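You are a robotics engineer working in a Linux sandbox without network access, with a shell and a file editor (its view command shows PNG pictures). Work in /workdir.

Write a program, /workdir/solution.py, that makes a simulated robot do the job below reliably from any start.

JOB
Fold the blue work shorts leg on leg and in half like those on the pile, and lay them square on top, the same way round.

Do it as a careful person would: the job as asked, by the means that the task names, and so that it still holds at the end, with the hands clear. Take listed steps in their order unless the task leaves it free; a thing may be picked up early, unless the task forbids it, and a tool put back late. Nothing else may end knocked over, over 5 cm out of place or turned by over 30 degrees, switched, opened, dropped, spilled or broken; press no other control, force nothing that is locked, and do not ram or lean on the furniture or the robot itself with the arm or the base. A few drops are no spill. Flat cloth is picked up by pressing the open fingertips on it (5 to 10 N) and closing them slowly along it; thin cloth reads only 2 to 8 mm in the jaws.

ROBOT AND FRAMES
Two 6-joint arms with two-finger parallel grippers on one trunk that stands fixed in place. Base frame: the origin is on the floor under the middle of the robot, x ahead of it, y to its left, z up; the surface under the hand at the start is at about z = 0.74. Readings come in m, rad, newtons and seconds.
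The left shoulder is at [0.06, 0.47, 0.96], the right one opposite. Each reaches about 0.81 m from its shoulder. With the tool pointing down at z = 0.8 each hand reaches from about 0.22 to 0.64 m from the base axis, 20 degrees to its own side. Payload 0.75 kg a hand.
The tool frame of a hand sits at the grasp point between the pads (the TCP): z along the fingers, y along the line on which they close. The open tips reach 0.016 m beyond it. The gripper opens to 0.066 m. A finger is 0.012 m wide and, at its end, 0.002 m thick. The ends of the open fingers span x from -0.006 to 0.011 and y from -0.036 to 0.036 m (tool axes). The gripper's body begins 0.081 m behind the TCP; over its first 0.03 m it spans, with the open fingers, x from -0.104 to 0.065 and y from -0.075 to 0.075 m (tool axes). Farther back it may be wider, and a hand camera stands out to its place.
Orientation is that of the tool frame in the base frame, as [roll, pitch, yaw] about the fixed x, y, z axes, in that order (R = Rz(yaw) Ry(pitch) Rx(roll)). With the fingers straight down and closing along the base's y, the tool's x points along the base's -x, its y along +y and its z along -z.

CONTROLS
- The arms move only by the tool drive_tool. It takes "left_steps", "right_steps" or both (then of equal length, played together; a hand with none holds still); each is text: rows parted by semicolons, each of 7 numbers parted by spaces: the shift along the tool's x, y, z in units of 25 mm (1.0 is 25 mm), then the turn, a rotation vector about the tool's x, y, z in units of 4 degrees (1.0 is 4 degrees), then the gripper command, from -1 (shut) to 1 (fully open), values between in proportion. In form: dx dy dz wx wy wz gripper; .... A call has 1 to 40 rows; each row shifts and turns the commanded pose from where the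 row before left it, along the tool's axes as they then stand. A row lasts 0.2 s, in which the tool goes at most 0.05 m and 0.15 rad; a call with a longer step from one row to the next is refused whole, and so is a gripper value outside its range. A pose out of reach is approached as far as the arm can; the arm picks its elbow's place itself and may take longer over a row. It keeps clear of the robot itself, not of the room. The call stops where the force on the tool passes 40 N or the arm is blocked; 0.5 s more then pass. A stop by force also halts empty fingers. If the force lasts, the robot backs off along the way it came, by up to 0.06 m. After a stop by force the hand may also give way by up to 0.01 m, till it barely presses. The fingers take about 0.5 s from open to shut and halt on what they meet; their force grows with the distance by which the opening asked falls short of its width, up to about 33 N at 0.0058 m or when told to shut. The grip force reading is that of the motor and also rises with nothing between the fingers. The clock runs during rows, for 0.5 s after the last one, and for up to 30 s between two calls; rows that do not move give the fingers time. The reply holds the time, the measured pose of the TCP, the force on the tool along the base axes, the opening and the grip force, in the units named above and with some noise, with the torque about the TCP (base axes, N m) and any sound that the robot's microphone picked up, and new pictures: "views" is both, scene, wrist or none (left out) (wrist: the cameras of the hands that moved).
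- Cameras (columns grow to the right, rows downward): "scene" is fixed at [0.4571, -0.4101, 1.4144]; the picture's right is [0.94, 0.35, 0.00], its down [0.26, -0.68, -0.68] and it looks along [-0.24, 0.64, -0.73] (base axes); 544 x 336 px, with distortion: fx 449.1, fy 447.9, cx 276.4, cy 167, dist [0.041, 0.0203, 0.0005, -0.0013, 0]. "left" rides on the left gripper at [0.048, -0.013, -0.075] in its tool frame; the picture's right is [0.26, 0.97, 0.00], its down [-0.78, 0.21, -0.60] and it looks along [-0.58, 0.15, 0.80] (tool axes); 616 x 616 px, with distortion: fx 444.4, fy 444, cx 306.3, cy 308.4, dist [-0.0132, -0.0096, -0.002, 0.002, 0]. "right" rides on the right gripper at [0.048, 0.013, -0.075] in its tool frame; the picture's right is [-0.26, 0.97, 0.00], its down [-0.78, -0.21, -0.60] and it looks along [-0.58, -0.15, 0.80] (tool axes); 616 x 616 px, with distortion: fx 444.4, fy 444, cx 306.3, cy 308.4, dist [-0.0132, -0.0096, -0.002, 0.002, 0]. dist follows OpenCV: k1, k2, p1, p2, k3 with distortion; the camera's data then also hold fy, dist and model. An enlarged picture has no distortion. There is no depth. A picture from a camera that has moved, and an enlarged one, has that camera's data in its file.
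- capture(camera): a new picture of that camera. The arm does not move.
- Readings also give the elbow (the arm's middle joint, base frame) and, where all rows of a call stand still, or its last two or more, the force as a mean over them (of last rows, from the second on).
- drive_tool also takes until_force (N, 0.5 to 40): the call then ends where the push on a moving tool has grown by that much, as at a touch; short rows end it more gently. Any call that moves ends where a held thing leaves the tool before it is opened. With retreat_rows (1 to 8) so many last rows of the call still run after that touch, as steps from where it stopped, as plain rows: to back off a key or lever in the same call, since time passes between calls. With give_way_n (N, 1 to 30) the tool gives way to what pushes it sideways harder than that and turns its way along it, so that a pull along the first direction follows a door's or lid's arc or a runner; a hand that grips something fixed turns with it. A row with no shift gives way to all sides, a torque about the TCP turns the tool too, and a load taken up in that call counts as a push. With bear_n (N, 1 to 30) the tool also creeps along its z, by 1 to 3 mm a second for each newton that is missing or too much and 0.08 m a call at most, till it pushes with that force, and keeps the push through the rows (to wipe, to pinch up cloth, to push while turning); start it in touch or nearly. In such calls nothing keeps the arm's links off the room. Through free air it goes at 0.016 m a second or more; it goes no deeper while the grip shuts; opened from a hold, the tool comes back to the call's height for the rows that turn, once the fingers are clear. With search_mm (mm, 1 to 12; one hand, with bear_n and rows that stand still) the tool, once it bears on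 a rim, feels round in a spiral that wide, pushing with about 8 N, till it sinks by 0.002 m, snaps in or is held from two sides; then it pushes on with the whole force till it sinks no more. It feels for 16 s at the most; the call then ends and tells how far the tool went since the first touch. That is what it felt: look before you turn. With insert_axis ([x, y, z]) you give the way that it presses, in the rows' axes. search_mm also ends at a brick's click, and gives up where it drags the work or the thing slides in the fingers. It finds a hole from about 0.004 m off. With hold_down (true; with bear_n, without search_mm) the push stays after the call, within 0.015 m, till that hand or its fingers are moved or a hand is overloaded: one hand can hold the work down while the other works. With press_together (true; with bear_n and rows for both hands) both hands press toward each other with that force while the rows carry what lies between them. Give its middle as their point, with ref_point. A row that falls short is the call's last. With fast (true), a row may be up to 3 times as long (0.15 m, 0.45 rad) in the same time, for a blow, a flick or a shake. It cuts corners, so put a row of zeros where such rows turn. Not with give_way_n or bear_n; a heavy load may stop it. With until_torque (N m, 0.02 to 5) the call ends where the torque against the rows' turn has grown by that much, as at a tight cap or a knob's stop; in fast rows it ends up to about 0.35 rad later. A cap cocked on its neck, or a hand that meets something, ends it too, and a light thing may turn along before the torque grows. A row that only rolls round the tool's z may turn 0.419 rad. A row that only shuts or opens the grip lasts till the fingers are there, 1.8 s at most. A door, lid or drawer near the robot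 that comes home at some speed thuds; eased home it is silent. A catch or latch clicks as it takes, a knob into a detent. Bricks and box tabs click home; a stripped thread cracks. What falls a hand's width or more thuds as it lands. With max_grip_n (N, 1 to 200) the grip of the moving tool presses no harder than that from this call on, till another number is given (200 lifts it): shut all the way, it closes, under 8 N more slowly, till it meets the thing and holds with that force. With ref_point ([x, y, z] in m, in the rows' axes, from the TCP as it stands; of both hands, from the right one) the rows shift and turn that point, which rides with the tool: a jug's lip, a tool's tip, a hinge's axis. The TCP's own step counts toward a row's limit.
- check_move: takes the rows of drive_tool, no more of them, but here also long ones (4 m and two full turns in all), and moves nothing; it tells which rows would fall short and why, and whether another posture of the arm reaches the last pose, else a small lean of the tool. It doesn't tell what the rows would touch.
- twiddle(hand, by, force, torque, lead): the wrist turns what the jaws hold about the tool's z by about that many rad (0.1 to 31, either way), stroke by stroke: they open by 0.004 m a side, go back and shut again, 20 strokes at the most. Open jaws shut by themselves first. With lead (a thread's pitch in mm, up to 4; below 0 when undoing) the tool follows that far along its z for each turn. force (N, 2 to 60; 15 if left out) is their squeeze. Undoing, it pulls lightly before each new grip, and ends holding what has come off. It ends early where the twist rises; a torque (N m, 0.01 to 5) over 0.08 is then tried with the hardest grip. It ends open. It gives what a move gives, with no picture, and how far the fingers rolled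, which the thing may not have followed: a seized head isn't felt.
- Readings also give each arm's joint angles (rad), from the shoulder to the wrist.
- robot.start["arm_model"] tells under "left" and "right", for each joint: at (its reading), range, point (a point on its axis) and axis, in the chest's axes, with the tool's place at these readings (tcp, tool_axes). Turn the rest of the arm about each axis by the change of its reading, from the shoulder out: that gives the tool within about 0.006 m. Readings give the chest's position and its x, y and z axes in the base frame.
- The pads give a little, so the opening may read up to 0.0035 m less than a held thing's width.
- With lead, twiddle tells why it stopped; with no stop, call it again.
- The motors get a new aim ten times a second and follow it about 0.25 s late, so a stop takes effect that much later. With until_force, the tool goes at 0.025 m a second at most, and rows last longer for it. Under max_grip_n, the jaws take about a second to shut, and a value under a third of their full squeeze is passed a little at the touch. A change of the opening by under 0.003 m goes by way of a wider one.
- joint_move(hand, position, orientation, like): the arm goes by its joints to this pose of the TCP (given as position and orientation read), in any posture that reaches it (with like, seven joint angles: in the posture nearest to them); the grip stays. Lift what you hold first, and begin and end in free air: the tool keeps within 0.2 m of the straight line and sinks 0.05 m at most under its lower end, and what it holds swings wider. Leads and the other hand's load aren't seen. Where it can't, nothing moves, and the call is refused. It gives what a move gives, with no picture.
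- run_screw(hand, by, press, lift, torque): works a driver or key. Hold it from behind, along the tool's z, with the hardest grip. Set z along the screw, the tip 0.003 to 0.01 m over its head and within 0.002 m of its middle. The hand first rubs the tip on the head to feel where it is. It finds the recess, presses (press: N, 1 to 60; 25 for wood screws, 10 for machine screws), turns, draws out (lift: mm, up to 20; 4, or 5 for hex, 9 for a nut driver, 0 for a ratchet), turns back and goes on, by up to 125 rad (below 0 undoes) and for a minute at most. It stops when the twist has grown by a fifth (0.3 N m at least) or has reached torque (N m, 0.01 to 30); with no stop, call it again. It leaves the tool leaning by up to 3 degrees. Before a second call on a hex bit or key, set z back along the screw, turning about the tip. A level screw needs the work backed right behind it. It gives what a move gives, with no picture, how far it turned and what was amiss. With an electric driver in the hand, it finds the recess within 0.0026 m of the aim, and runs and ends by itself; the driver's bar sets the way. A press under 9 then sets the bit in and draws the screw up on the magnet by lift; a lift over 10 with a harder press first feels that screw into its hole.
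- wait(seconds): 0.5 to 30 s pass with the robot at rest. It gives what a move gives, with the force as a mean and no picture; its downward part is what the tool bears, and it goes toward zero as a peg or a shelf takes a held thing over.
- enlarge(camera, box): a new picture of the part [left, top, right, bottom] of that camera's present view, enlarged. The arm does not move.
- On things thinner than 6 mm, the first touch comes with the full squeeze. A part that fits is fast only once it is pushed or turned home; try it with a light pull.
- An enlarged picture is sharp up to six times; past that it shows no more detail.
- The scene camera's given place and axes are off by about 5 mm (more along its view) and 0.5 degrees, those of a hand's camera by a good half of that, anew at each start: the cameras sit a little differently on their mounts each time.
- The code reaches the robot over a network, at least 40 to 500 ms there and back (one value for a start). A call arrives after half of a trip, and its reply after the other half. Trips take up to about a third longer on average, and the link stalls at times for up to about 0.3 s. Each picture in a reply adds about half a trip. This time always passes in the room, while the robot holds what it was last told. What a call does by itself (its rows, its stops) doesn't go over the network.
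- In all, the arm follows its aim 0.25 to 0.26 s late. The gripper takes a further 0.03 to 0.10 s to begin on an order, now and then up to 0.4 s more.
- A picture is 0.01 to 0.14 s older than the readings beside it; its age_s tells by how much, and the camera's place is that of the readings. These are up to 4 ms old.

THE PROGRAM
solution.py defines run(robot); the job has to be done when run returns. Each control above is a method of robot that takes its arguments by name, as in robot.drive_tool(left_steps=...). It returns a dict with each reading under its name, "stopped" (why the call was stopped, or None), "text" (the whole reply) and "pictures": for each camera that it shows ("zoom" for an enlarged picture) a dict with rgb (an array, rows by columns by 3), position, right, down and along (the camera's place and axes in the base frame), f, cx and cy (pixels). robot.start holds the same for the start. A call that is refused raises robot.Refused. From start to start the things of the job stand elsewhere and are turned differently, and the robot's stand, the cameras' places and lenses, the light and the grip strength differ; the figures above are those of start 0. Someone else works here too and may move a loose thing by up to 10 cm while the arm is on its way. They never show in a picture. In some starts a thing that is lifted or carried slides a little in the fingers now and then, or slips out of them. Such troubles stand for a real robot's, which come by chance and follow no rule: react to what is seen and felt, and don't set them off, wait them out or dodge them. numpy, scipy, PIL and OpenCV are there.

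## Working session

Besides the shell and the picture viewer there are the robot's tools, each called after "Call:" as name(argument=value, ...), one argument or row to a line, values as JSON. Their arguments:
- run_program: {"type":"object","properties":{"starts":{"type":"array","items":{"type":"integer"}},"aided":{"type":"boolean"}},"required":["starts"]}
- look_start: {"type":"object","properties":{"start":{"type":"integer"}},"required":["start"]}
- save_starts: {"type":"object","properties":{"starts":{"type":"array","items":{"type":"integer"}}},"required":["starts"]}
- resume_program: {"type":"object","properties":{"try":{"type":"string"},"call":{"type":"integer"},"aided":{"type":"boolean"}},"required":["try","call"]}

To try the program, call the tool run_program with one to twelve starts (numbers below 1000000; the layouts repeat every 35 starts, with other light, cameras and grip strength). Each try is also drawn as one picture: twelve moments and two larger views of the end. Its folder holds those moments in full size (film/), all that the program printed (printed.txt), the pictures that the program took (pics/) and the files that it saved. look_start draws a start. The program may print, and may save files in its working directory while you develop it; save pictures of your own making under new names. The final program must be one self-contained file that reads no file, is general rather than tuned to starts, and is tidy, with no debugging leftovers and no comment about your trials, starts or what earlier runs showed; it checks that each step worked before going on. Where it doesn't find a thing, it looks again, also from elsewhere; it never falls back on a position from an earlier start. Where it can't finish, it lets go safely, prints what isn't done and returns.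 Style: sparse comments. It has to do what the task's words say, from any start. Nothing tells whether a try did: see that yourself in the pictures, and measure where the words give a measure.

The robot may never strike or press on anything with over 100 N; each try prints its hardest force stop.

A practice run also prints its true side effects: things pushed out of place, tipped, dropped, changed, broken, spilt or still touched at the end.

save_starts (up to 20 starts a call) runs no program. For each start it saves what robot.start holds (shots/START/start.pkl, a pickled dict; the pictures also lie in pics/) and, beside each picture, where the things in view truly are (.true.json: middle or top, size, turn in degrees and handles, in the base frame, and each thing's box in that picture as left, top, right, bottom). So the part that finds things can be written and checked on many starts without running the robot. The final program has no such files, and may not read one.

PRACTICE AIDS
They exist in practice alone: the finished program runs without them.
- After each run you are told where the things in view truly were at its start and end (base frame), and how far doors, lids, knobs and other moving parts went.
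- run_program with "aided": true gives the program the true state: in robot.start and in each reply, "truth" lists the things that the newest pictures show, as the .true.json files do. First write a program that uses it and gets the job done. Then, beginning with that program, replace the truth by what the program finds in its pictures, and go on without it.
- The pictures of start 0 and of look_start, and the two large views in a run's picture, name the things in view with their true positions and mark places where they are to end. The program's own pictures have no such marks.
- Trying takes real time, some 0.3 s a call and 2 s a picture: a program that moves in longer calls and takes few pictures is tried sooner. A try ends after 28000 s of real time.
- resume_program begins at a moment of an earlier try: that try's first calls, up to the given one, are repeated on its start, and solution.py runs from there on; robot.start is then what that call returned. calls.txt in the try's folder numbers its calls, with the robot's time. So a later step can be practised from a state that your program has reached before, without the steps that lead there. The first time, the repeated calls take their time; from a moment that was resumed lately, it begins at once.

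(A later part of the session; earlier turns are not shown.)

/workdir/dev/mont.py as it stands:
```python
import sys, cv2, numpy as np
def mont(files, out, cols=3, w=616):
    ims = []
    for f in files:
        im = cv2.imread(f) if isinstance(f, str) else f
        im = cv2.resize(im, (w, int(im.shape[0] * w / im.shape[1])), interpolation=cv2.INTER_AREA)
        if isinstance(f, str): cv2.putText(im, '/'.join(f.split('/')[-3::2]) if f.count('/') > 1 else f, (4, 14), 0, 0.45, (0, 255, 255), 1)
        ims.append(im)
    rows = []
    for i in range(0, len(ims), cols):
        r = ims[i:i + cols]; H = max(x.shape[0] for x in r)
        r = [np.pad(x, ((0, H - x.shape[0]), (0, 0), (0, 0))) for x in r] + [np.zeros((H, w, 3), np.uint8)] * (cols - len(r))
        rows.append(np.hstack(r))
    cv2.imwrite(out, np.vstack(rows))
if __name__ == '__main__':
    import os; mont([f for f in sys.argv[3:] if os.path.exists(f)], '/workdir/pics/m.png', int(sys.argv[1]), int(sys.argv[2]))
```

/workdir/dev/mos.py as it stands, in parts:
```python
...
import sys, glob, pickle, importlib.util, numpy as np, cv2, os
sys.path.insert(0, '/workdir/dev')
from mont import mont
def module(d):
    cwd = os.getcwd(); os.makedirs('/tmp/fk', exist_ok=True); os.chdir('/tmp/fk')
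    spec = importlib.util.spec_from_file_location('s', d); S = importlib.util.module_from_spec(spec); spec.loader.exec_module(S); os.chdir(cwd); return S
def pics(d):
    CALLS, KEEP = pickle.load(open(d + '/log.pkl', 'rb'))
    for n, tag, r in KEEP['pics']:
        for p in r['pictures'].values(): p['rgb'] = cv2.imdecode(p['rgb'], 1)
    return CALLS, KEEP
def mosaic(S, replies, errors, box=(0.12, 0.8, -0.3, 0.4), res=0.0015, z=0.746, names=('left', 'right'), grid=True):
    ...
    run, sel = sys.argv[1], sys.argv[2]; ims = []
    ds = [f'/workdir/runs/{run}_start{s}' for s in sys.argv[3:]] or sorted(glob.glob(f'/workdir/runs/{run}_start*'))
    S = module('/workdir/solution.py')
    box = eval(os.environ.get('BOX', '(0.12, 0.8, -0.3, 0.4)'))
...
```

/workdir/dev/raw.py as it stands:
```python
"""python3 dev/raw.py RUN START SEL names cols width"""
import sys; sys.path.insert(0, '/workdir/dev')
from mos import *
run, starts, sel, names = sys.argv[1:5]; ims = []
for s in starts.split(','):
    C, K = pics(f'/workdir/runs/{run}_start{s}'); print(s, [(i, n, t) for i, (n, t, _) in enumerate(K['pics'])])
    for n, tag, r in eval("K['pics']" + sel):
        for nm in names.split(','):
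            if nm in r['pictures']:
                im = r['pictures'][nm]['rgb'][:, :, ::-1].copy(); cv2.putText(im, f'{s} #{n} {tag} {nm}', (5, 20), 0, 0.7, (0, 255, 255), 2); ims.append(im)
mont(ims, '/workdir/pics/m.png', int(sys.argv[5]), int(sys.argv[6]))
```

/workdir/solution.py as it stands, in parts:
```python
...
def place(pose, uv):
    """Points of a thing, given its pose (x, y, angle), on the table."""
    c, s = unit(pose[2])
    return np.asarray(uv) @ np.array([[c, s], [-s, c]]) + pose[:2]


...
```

View /workdir/pics/m1.png

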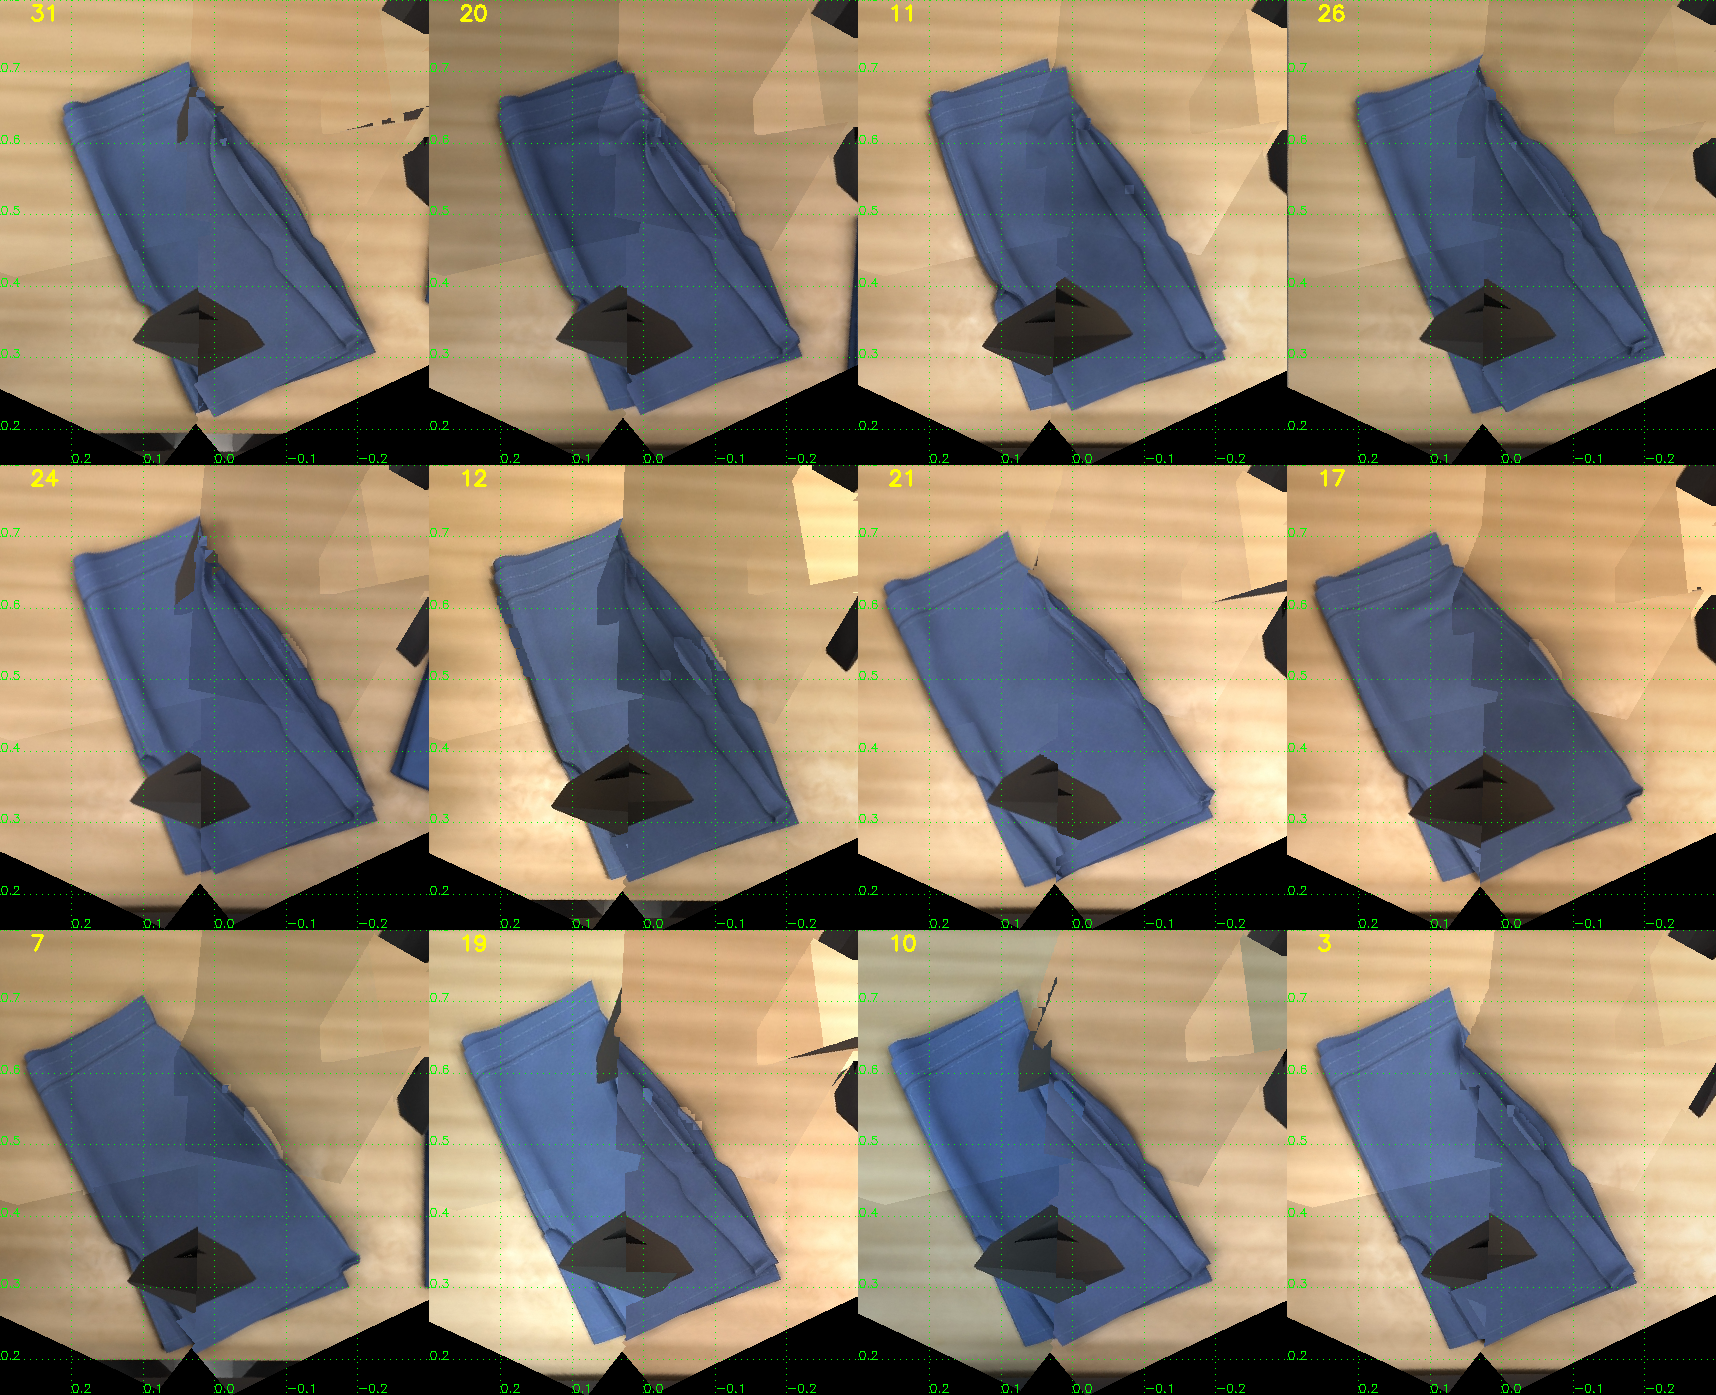

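View /workdir/pics/m.png

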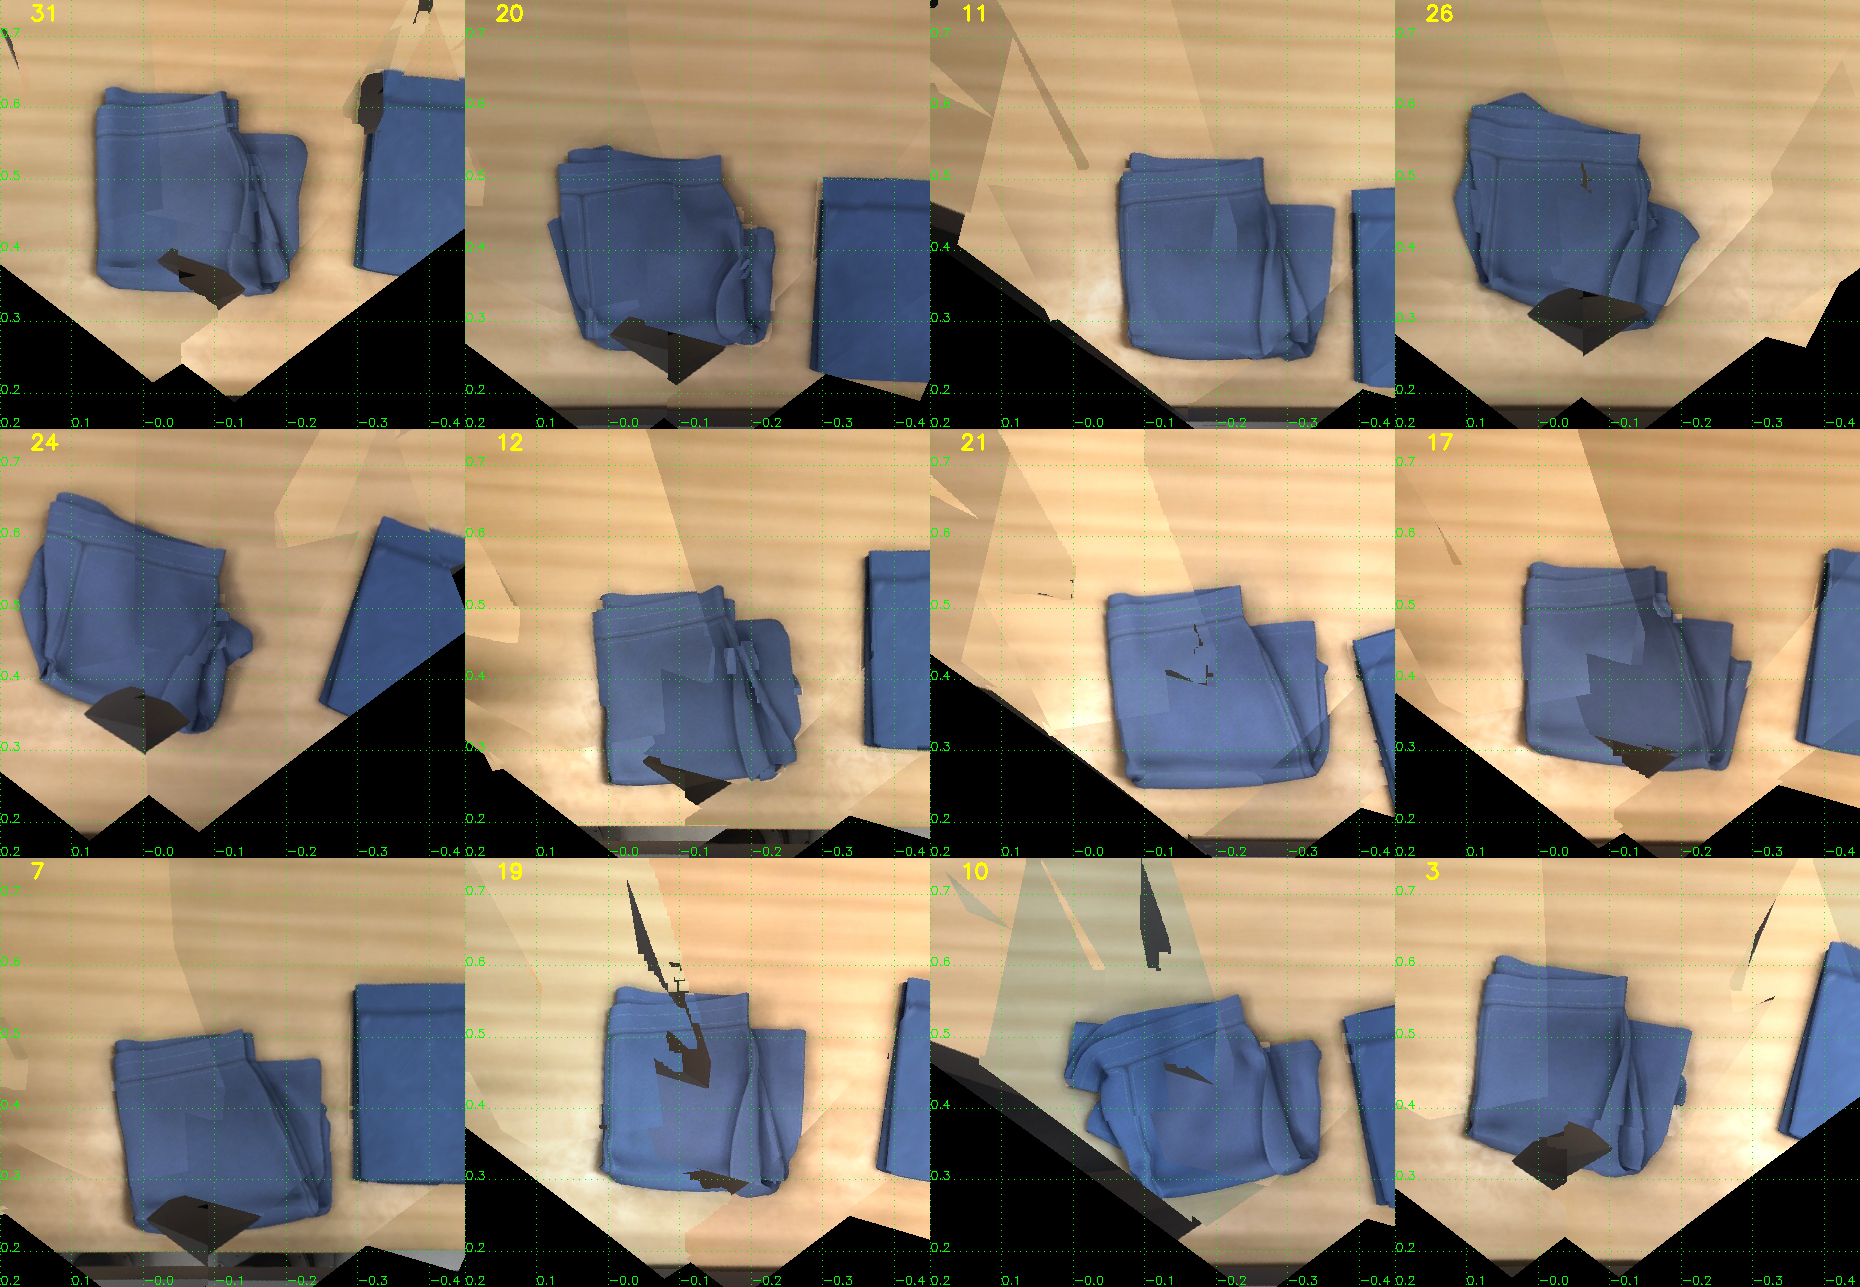

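```bash
cd /workdir; for s in 26 24 12 21 17 7 19 10 3; do echo == $s; grep -vE '^#|so far' runs/015_start$s/log.txt | awk 'NR==1{print} /^STRIP/{f=1} f' | grep -vE '^(GRIP|PILE|EDGE|STRIP)' | sed -e 's/; the commanded pose.*//' -e 's/\[[^]]*\], //g' | cut -c1-130; done
```

```text
== 26
{'stretch': 0.002, 'ul': 0.165, 'back': ((0.44, 0.175, 0.12), 0.09, 0.11), 'force': 23, 'tow': 'Y'}
LAY AT [ 0.373  0.091 -0.301] [-0.204  0.525] target [ 0.356 -0.472 -0.401]
   pressed {'left': (25.4), 'right': (30.1)}
   !! stopped in row 7 (left hand): the held thing left the tool
   pressed {'left': (18.8), 'right': (16.5)}
   closed {'left': (13.9, 0.0073), 'right': (12.3, 0.0055)}
   lifted {'left': 0.007, 'right': 0.0029}
BUNDLE [ 0.386  0.127 -0.287] 0.42 [0.001 0.038] [643.75  13.75  26.  ]
U 0.14500000000000002
   pressed {'right': (30.7)}
   closed {'right': (19.7, 0.0038)}
   lifted {'right': 0.0037}
TOW [ 0.44  -0.228] [ 0.422 -0.599] bow 0.024 expect [ 0.368 -0.275 -0.291] final -0.002327352821358042
SEEN [ 0.356 -0.278  0.215] 0.18 uv [-0.007 -0.321] 0.0037
TOW [ 0.417 -0.604] [ 0.404 -0.711] bow 0.009 expect [ 0.358 -0.386 -0.316] final 0.0017005934754701912
SEEN [ 0.362 -0.434 -0.501] 0.12 uv [ 0.161 -0.22 ] 0.0037
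TOW [ 0.4   -0.716] [ 0.377 -0.801] bow 0.024 expect [ 0.354 -0.474 -0.388] final 0.0007284502956351191
== 24
{'stretch': 0.01, 'ul': 0.165, 'back': ((0.44, 0.175, 0.12), 0.09, 0.11), 'force': 11, 'tow': 'S'}
LAY AT [ 0.417  0.155 -0.299] [-0.102  0.392] target [ 0.398 -0.249 -0.299]
   pressed {'left': (13.3), 'right': (16.6)}
   closed {'left': (9.4, 0.0126), 'right': (11.4, 0.0065)}
   lifted {'left': 0.0111, 'right': 0.0045}
BUNDLE [ 0.426  0.179 -0.364] 0.44 [0.002 0.026] [608.   17.5  38.5]
U 0.14500000000000002
   pressed {'right': (15.4)}
   closed {'right': (6.3, 0.004)}
   lifted {'right': 0.0039}
TOW [ 0.47  -0.122] [ 0.451 -0.33 ] bow 0.014 expect [ 0.412 -0.038 -0.381] final -0.0023130829707128098
SEEN [ 0.392 -0.036 -0.121] 0.22 uv [ 0.09  -0.284] 0.0039
TOW [ 0.448 -0.339] [ 0.455 -0.443] bow 0.0 expect [ 0.399 -0.153 -0.325] final 0.0016835430694916442
SEEN [ 0.412 -0.157 -0.276] 0.14 uv [ 0.115 -0.264] 0.0039
TOW [ 0.454 -0.453] [ 0.46  -0.536] bow 0.019 expect [ 0.397 -0.248 -0.298] final 0.0003363189629374541
== 12
{'stretch': 0.018, 'ul': 0.165, 'back': ((0.44, 0.175, 0.12), 0.09, 0.11), 'force': 15, 'tow': 'S'}
LAY AT [0.275 0.016 0.019] [-0.055  0.371] target [ 0.337 -0.354  0.019]
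   pressed {'left': (21.0), 'right': (20.1)}
   !! stopped in row 4 (left hand): the held thing left the tool
   pressed {'left': (11.9), 'right': (14.3)}
   !! stopped in row 4 (left hand): the held thing left the tool
   pressed {'left': (8.7), 'right': (10.1)}
   closed {'left': (14.9, 0.0135), 'right': (9.5, 0.0086)}
   lifted {'left': 0.0117, 'right': 0.0038}
BUNDLE [0.27  0.017 0.084] 0.66 [-0.004  0.001] [651.5    0.75   0.  ]
U 0.13
   pressed {'right': (5.0)}
   !! stopped in row 6 (right hand): the force on the tool passed its limit at 40 N (the readings are from after the stop)
   pressed {'right': (6.0)}
   closed {'right': (15.0, 0.0075)}
   lifted {'right': 0.006}
TOW [ 0.422 -0.248] [ 0.426 -0.4  ] bow 0.02 expect [ 0.309 -0.146 -0.05 ] final -0.005408016934162364
SEEN [ 0.321 -0.128 -0.161] 0.36 uv [ 0.143 -0.25 ] 0.0038
TOW [ 0.421 -0.413] [ 0.417 -0.536] bow 0.048 expect [ 0.334 -0.26  -0.229] final -0.00062070751227793
SEEN [ 0.291 -0.251  0.04 ] 0.14 uv [ 0.112 -0.285] 0.0038
TOW [ 0.422 -0.539] [ 0.485 -0.602] bow 0.002 expect [ 0.338 -0.354  0.018] final 0.0003273773340686341
== 21
{'stretch': 0.002, 'ul': 0.13, 'back': ((0.43, 0.21, 0.15), 0.085, 0.15), 'force': 19, 'tow': 'Y'}
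LAY AT [ 0.282 -0.053  0.031] [0.171 0.356] target [ 0.216 -0.442  0.281]
   pressed {'left': (23.1), 'right': (23.2)}
   closed {'left': (14.6, 0.0081), 'right': (15.8, 0.0101)}
   lifted {'left': 0.0072, 'right': 0.0085}
BUNDLE [ 0.271 -0.052  0.094] 0.56 [-0.011  0.002] [697.5    0.75   1.25]
U 0.085
   pressed {'right': (24.9)}
   !! stopped in row 3 (right hand): the held thing left the tool
   pressed {'right': (18.7)}
   closed {'right': (17.6, 0.0094)}
   lifted {'right': 0.0067}
TOW [ 0.38  -0.338] [ 0.33  -0.498] bow 0.057 expect [ 0.252 -0.21  -0.024] final -0.0031207871778069496
SEEN [ 0.239 -0.221  0.109] 0.46 uv [ 0.06  -0.282] 0.0066
TOW [ 0.333 -0.51 ] [ 0.364 -0.605] bow 0.022 expect [ 0.218 -0.356  0.322] final -0.00022632367065655856
SEEN [ 0.197 -0.347  0.631] 0.46 uv [-0.015 -0.3  ] 0.0066
TOW [ 0.365 -0.609] [ 0.352 -0.715] bow 0.027 expect [ 0.173 -0.469  0.448] final 0.16555632582053414
== 17
{'stretch': 0.01, 'ul': 0.13, 'back': ((0.43, 0.21, 0.15), 0.085, 0.15), 'force': 23, 'tow': 'Y'}
LAY AT [ 0.339  0.032 -0.139] [-0.057  0.386] target [ 0.343 -0.358 -0.139]
   pressed {'left': (28.0), 'right': (28.5)}
   closed {'left': (22.4, 0.0088), 'right': (19.2, 0.0119)}
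   lifted {'left': 0.0072, 'right': 0.0068}
BUNDLE [ 0.316  0.034 -0.005] 0.54 [-0.024 -0.001] [676.25  12.5    6.  ]
U 0.13
   pressed {'right': (28.1)}
   closed {'right': (23.6, 0.0092)}
   lifted {'right': 0.0041}
TOW [ 0.442 -0.287] [ 0.434 -0.449] bow 0.005 expect [ 0.338 -0.155 -0.12 ] final 0.0005515315882766436
SEEN [ 0.367 -0.14  -0.219] 0.36 uv [ 0.124 -0.285] 0.0045
TOW [ 0.426 -0.461] [ 0.421 -0.567] bow 0.006 expect [ 0.352 -0.263 -0.19 ] final -0.0010013426391589086
SEEN [ 0.326 -0.227  0.074] 0.16 uv [ 0.064 -0.338] 0.0045
TOW [ 0.419 -0.57 ] [ 0.426 -0.658] bow 0.021 expect [ 0.342 -0.358 -0.137] final -0.00011571134750237855
== 7
{'stretch': 0.018, 'ul': 0.13, 'back': ((0.43, 0.21, 0.15), 0.085, 0.15), 'force': 11, 'tow': 'Y'}
LAY AT [0.269 0.036 0.033] [-0.048  0.326] target [ 0.328 -0.289  0.033]
   pressed {'left': (16.5), 'right': (15.4)}
   closed {'left': (10.1, 0.0089), 'right': (7.0, 0.0073)}
   lifted {'left': 0.0078, 'right': 0.0068}
BUNDLE [0.246 0.031 0.122] 0.56 [-0.023 -0.004] [669.     0.     8.75]
U 0.13
   pressed {'right': (19.5)}
   closed {'right': (11.8, 0.0067)}
   lifted {'right': 0.0054}
TOW [ 0.416 -0.264] [ 0.439 -0.363] bow 0.009 expect [ 0.281 -0.099  0.103] final -0.003909776516033723
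SEEN [ 0.303 -0.091  0.018] 0.36 uv [ 0.122 -0.273] 0.005
TOW [ 0.431 -0.367] [ 0.448 -0.464] bow 0.003 expect [ 0.315 -0.196  0.038] final 0.0003235176426127605
SEEN [ 0.293 -0.181  0.238] 0.3 uv [ 0.075 -0.306] 0.005
TOW [ 0.443 -0.473] [ 0.437 -0.59 ] bow 0.032 expect [ 0.302 -0.298  0.118] final 0.0883032203119504
== 19
{'stretch': 0.002, 'ul': 0.165, 'back': ((0.43, 0.21, 0.15), 0.085, 0.15), 'force': 15, 'tow': 'S'}
LAY AT [ 0.335  0.028 -0.12 ] [-0.059  0.401] target [ 0.346 -0.377 -0.12 ]
   pressed {'left': (17.8), 'right': (19.1)}
   closed {'left': (13.6, 0.0071), 'right': (12.1, 0.0056)}
   lifted {'left': 0.0069, 'right': 0.0056}
BUNDLE [ 0.328  0.026 -0.056] 0.5 [-0.007 -0.003] [677.25   0.75   0.  ]
U 0.13
   pressed {'right': (13.3)}
   closed {'right': (4.7, 0.0036)}
   lifted {'right': 0.0031}
TOW [ 0.441 -0.272] [ 0.425 -0.435] bow 0.02 expect [ 0.344 -0.164 -0.188] final -0.00013710757539514562
SEEN [ 0.347 -0.158 -0.264] 0.5 uv [ 0.14  -0.245] 0.0028
TOW [ 0.419 -0.437] [ 0.407 -0.557] bow 0.033 expect [ 0.348 -0.281 -0.309] final 0.0013876602320507803
SEEN [ 0.32  -0.27  -0.116] 0.44 uv [ 0.116 -0.27 ] 0.0028
TOW [ 0.41  -0.563] [ 0.428 -0.661] bow 0.026 expect [ 0.321 -0.387 -0.031] final 0.08838272578596856
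== 10
{'stretch': 0.01, 'ul': 0.165, 'back': ((0.43, 0.21, 0.15), 0.085, 0.15), 'force': 19, 'tow': 'Y'}
LAY AT [ 0.28  -0.085  0.21 ] [0.06  0.324] target [ 0.289 -0.415  0.21 ]
   pressed {'left': (23.6), 'right': (22.3)}
   !! stopped in row 8 (left hand): the held thing left the tool
   pressed {'left': (13.0), 'right': (13.0)}
   closed {'left': (17.7, 0.0091), 'right': (14.4, 0.0026)}
   lifted {'left': 0.0087, 'right': 0.0025}
BUNDLE [ 0.279 -0.023  0.179] 0.46 [0.012 0.061] [659.25  12.75  32.25]
U 0.085
   pressed {'right': (20.7)}
   closed {'right': (12.8, 0.009)}
   lifted {'right': 0.0088}
TOW [ 0.42  -0.351] [ 0.419 -0.508] bow 0.01 expect [ 0.285 -0.206  0.158] final -0.004629166241130744
SEEN [ 0.287 -0.206  0.435] 0.16 uv [-0.011 -0.324] 0.0088
TOW [ 0.415 -0.514] [ 0.43  -0.616] bow 0.003 expect [ 0.28  -0.322  0.21 ] final 0.0006141727374807671
SEEN [ 0.34  -0.3   -0.002] 0.18 uv [ 0.087 -0.312] 0.0088
TOW [ 0.43  -0.622] [ 0.438 -0.709] bow 0.014 expect [ 0.287 -0.416  0.216] final 0.0005382872345210954
== 3
{'stretch': 0.018, 'ul': 0.165, 'back': ((0.43, 0.21, 0.15), 0.085, 0.15), 'force': 23, 'tow': 'Y'}
LAY AT [ 0.386  0.112 -0.233] [-0.113  0.436] target [ 0.395 -0.338 -0.233]
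   pressed {'left': (25.6), 'right': (29.1)}
   !! stopped in row 9 (right hand): the held thing left the tool
   pressed {'left': (18.1), 'right': (17.2)}
   closed {'left': (17.3, 0.0078), 'right': (15.4, 0.0066)}
   lifted {'left': 0.0077, 'right': 0.0065}
BUNDLE [ 0.371  0.113 -0.122] 0.66 [-0.015 -0.002] [649.75   4.     1.25]
U 0.14500000000000002
   pressed {'right': (25.3)}
   closed {'right': (21.3, 0.0071)}
   lifted {'right': 0.0002}
   !! stopped in row 3 (right hand): the held thing left the tool
TOW [ 0.48  -0.208] [ 0.466 -0.436] bow 0.01 expect [ 0.394 -0.127 -0.245] final 0.004762694992574201
SEEN [ 0.349 -0.117 -0.238] 0.04 uv [ 0.187 -0.284] 0.0002
TOW [ 0.464 -0.447] [ 0.471 -0.553] bow 0.003 expect [ 0.392 -0.245 -0.222] final 0.0022913693442140337
SEEN [ 0.392 -0.245 -0.222] 0.0 uv [ 0.142 -0.282] 0.0002
TOW [ 0.471 -0.562] [ 0.471 -0.647] bow 0.013 expect [ 0.395 -0.338 -0.232] final -0.0001361535445564277
```

```bash
cd /workdir; python3 dev/raw.py 015 19,31,12,7 '[-6:-3]' left,scene 6 320 | cut -c1-100
```

```text
19 [(0, 1, 'outlook'), (1, 2, 'outlook'), (2, 3, 'outlook'), (3, 4, 'outlook'), (4, 5, 'find_pile'),
31 [(0, 1, 'outlook'), (1, 2, 'outlook'), (2, 3, 'outlook'), (3, 4, 'outlook'), (4, 5, 'find_pile'),
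12 [(0, 1, 'outlook'), (1, 2, 'outlook'), (2, 3, 'outlook'), (3, 4, 'outlook'), (4, 5, 'find_pile'),
7 [(0, 1, 'outlook'), (1, 2, 'outlook'), (2, 3, 'outlook'), (3, 4, 'outlook'), (4, 5, 'find_pile'), 
```

View /workdir/pics/m.png

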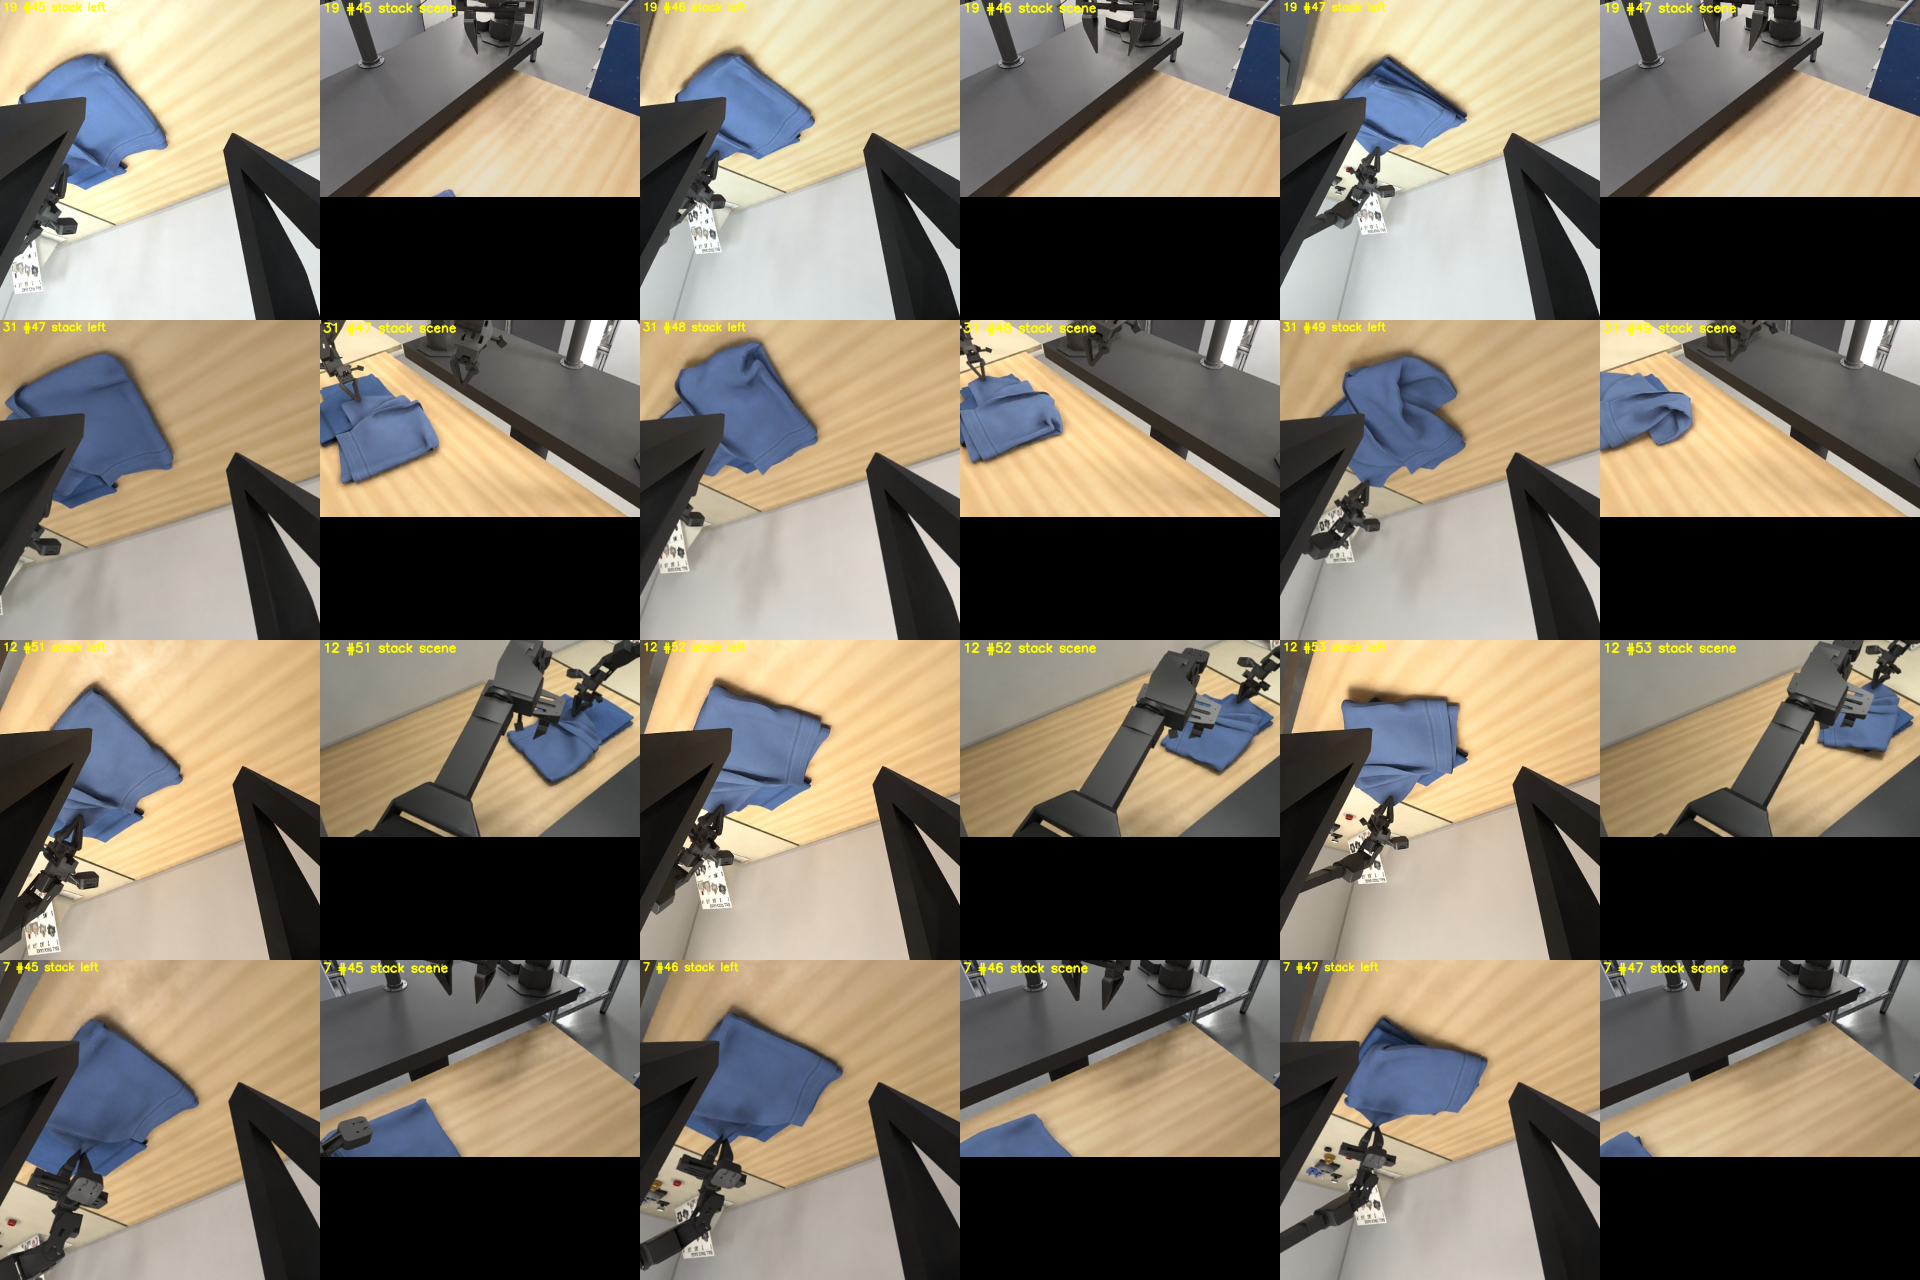

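```bash
cd /workdir; cat > dev/tow.py <<'E'
import sys; sys.path.insert(0,'/workdir/dev')
from mos import *
S=module('/workdir/solution.py'); run=sys.argv[1]; ims=[]; sel=eval(sys.argv[2]); res=float(os.environ.get('RES',0.0013))
for s in sys.argv[3:]:
    C,K=pics(f'/workdir/runs/{run}_start{s}'); P=K['pics']; E=K['errors']; T=K['target']
    c=S.place(T,(0.12,-0.08)); box=(c[0]-0.22,c[0]+0.24,c[1]-0.3,c[1]+0.32)
    for k in sel:
        rs=[P[i][2] for i in (k if isinstance(k,tuple) else (k,))]
        im=mosaic(S,rs,E,box,res=res,z=0.778 if isinstance(k,tuple) else 0.765,names=('right',) if isinstance(k,tuple) else ('left',))
        px=lambda q:np.round(np.c_[(box[3]-q[:,1])/res,(box[1]-q[:,0])/res]).astype('i4')
        cv2.polylines(im,[px(S.place(T,S.PILE+[0.101,-0.173]))],True,(0,0,255),1)
        r=rs[0]; p=np.array(r['right_position']); 
        if not isinstance(k,tuple): cv2.circle(im,tuple(map(int,px(p[None,:2])[0])),5,(0,255,255),1)
        cv2.putText(im,s,(30,20),0,0.7,(0,255,255),2); ims.append(im[:350,:475])
mont(ims,'/workdir/pics/m.png',len(sel),475)
E
python3 dev/tow.py 015 '[-6,-5,-4,(-3,-2,-1)]' 19 12 7 17 21
```

```text
(no output)
```

View /workdir/pics/m.png

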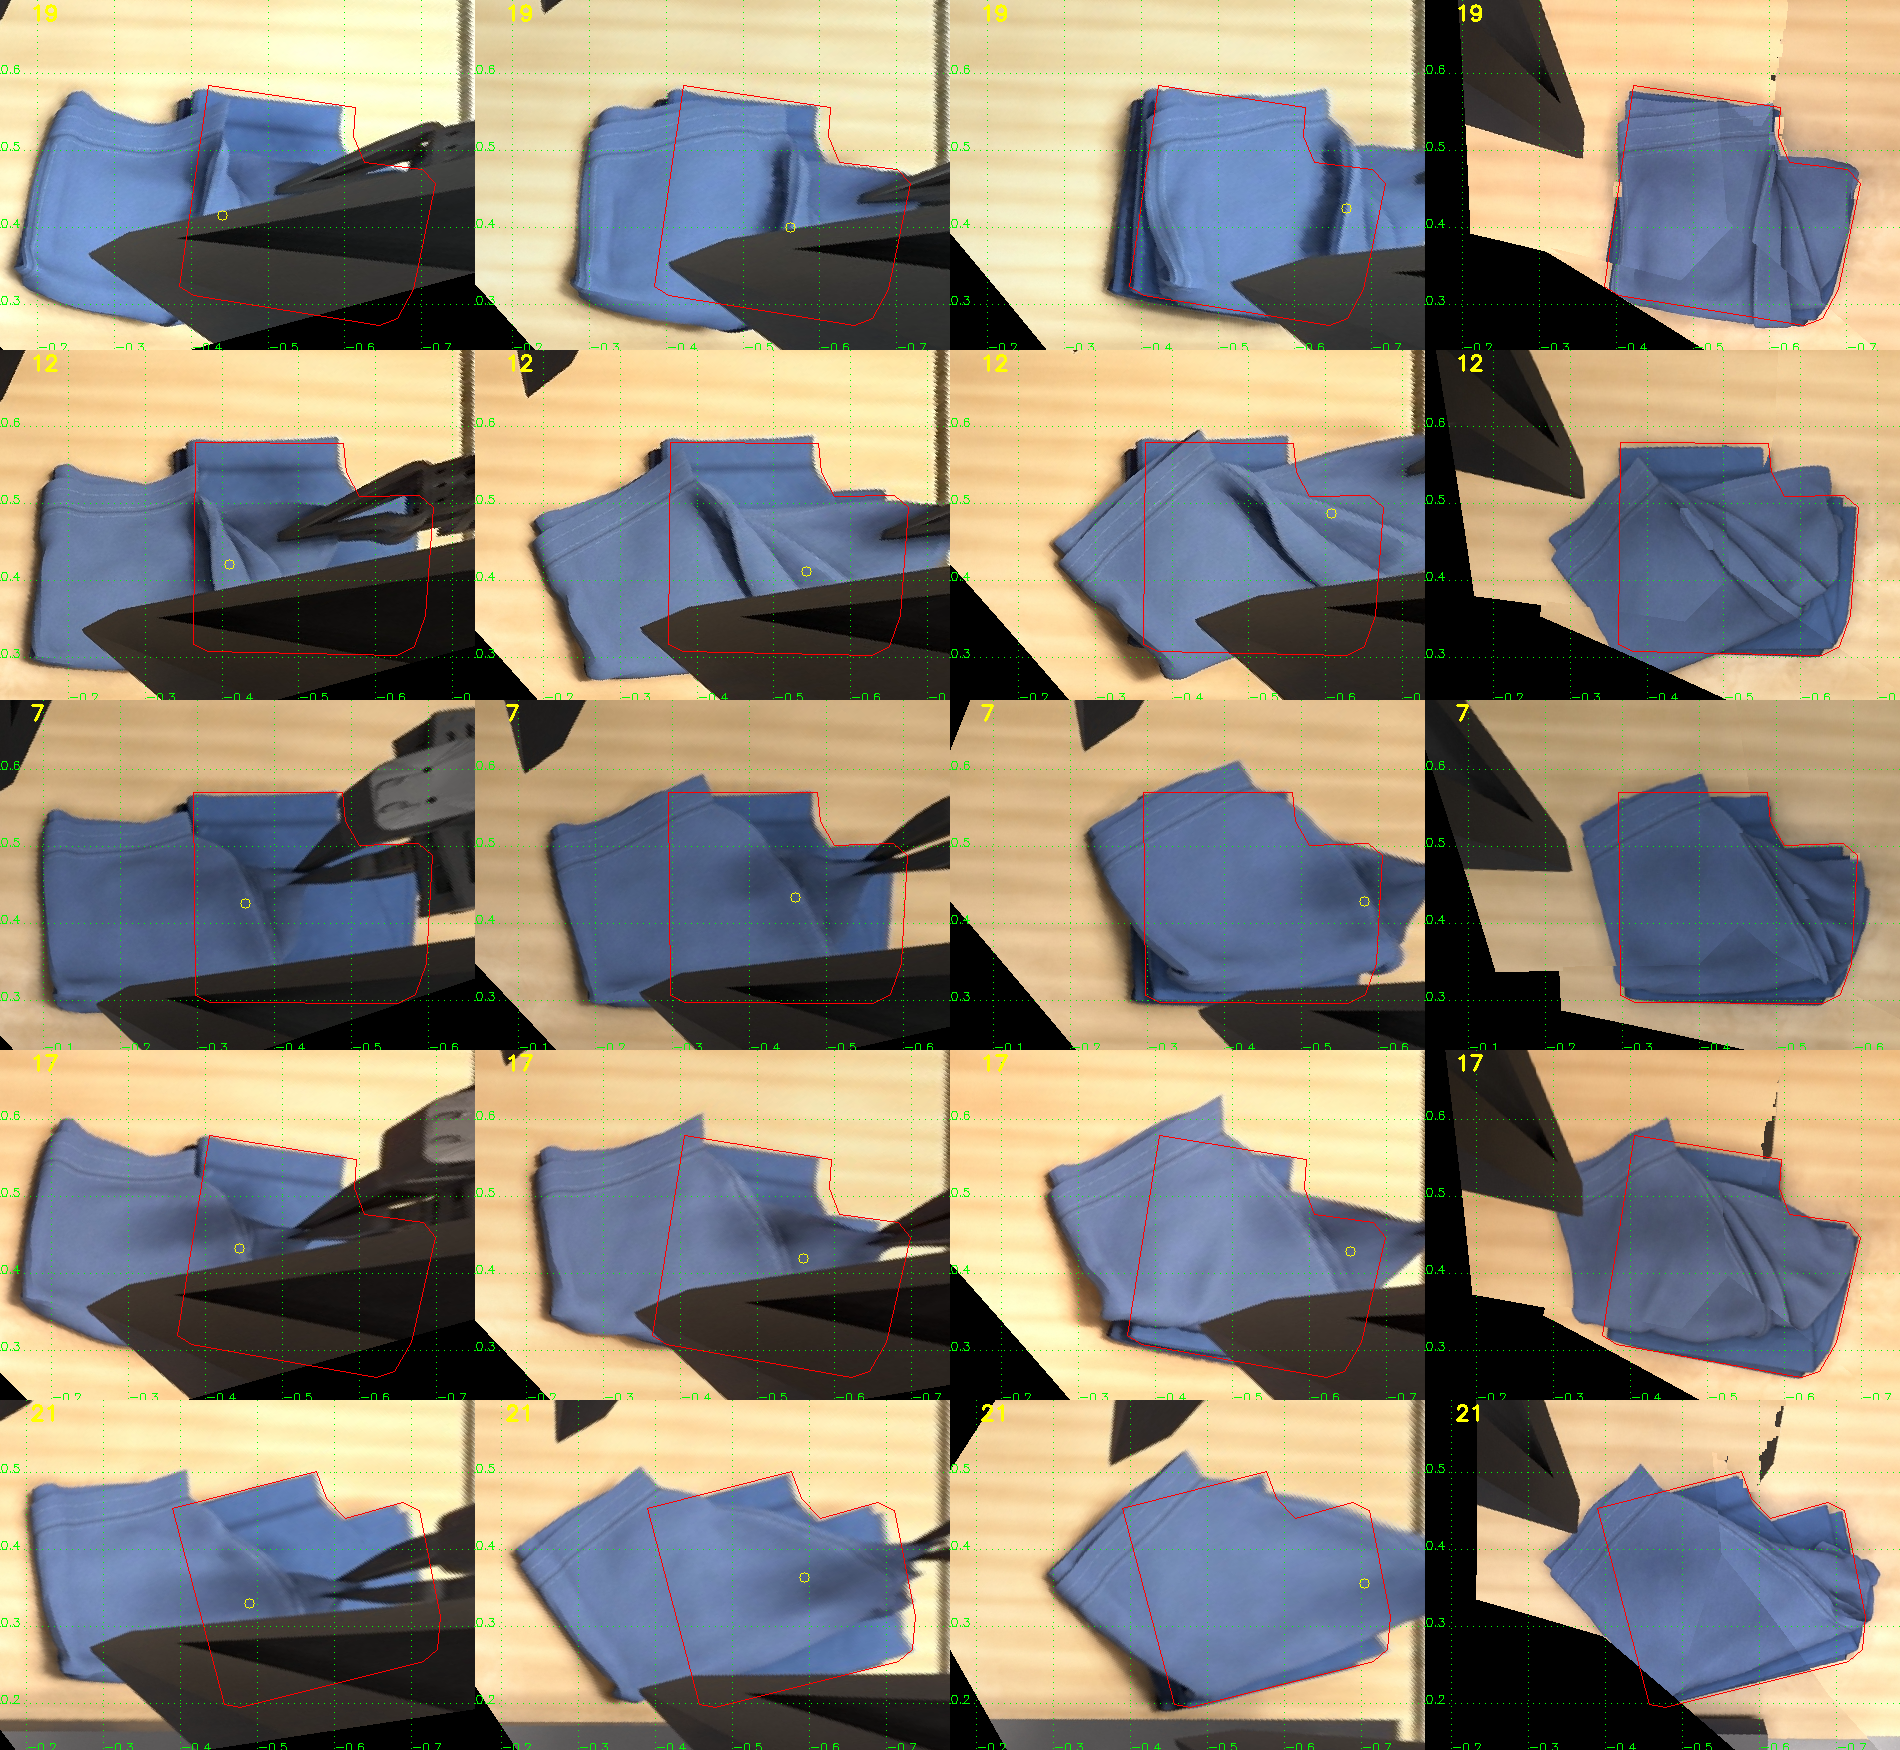

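```bash
cd /workdir; python3 - <<'E'
import sys; sys.path.insert(0,'dev')
from mos import *
ims=[]
for s in (31,21,19):
    C,K=pics(f'runs/015_start{s}')
    P=[p for p in K['pics'] if p[1]=='fold']
    for nm in ('left','right'):
        for n,t,r in P:
            im=r['pictures'][nm]['rgb'][:,:,::-1].copy(); cv2.putText(im,f'{s} #{n} {nm}',(5,20),0,0.7,(0,255,255),2); ims.append(im)
mont(ims,'pics/m.png',8,240)
E
```

```text
(no output)
```

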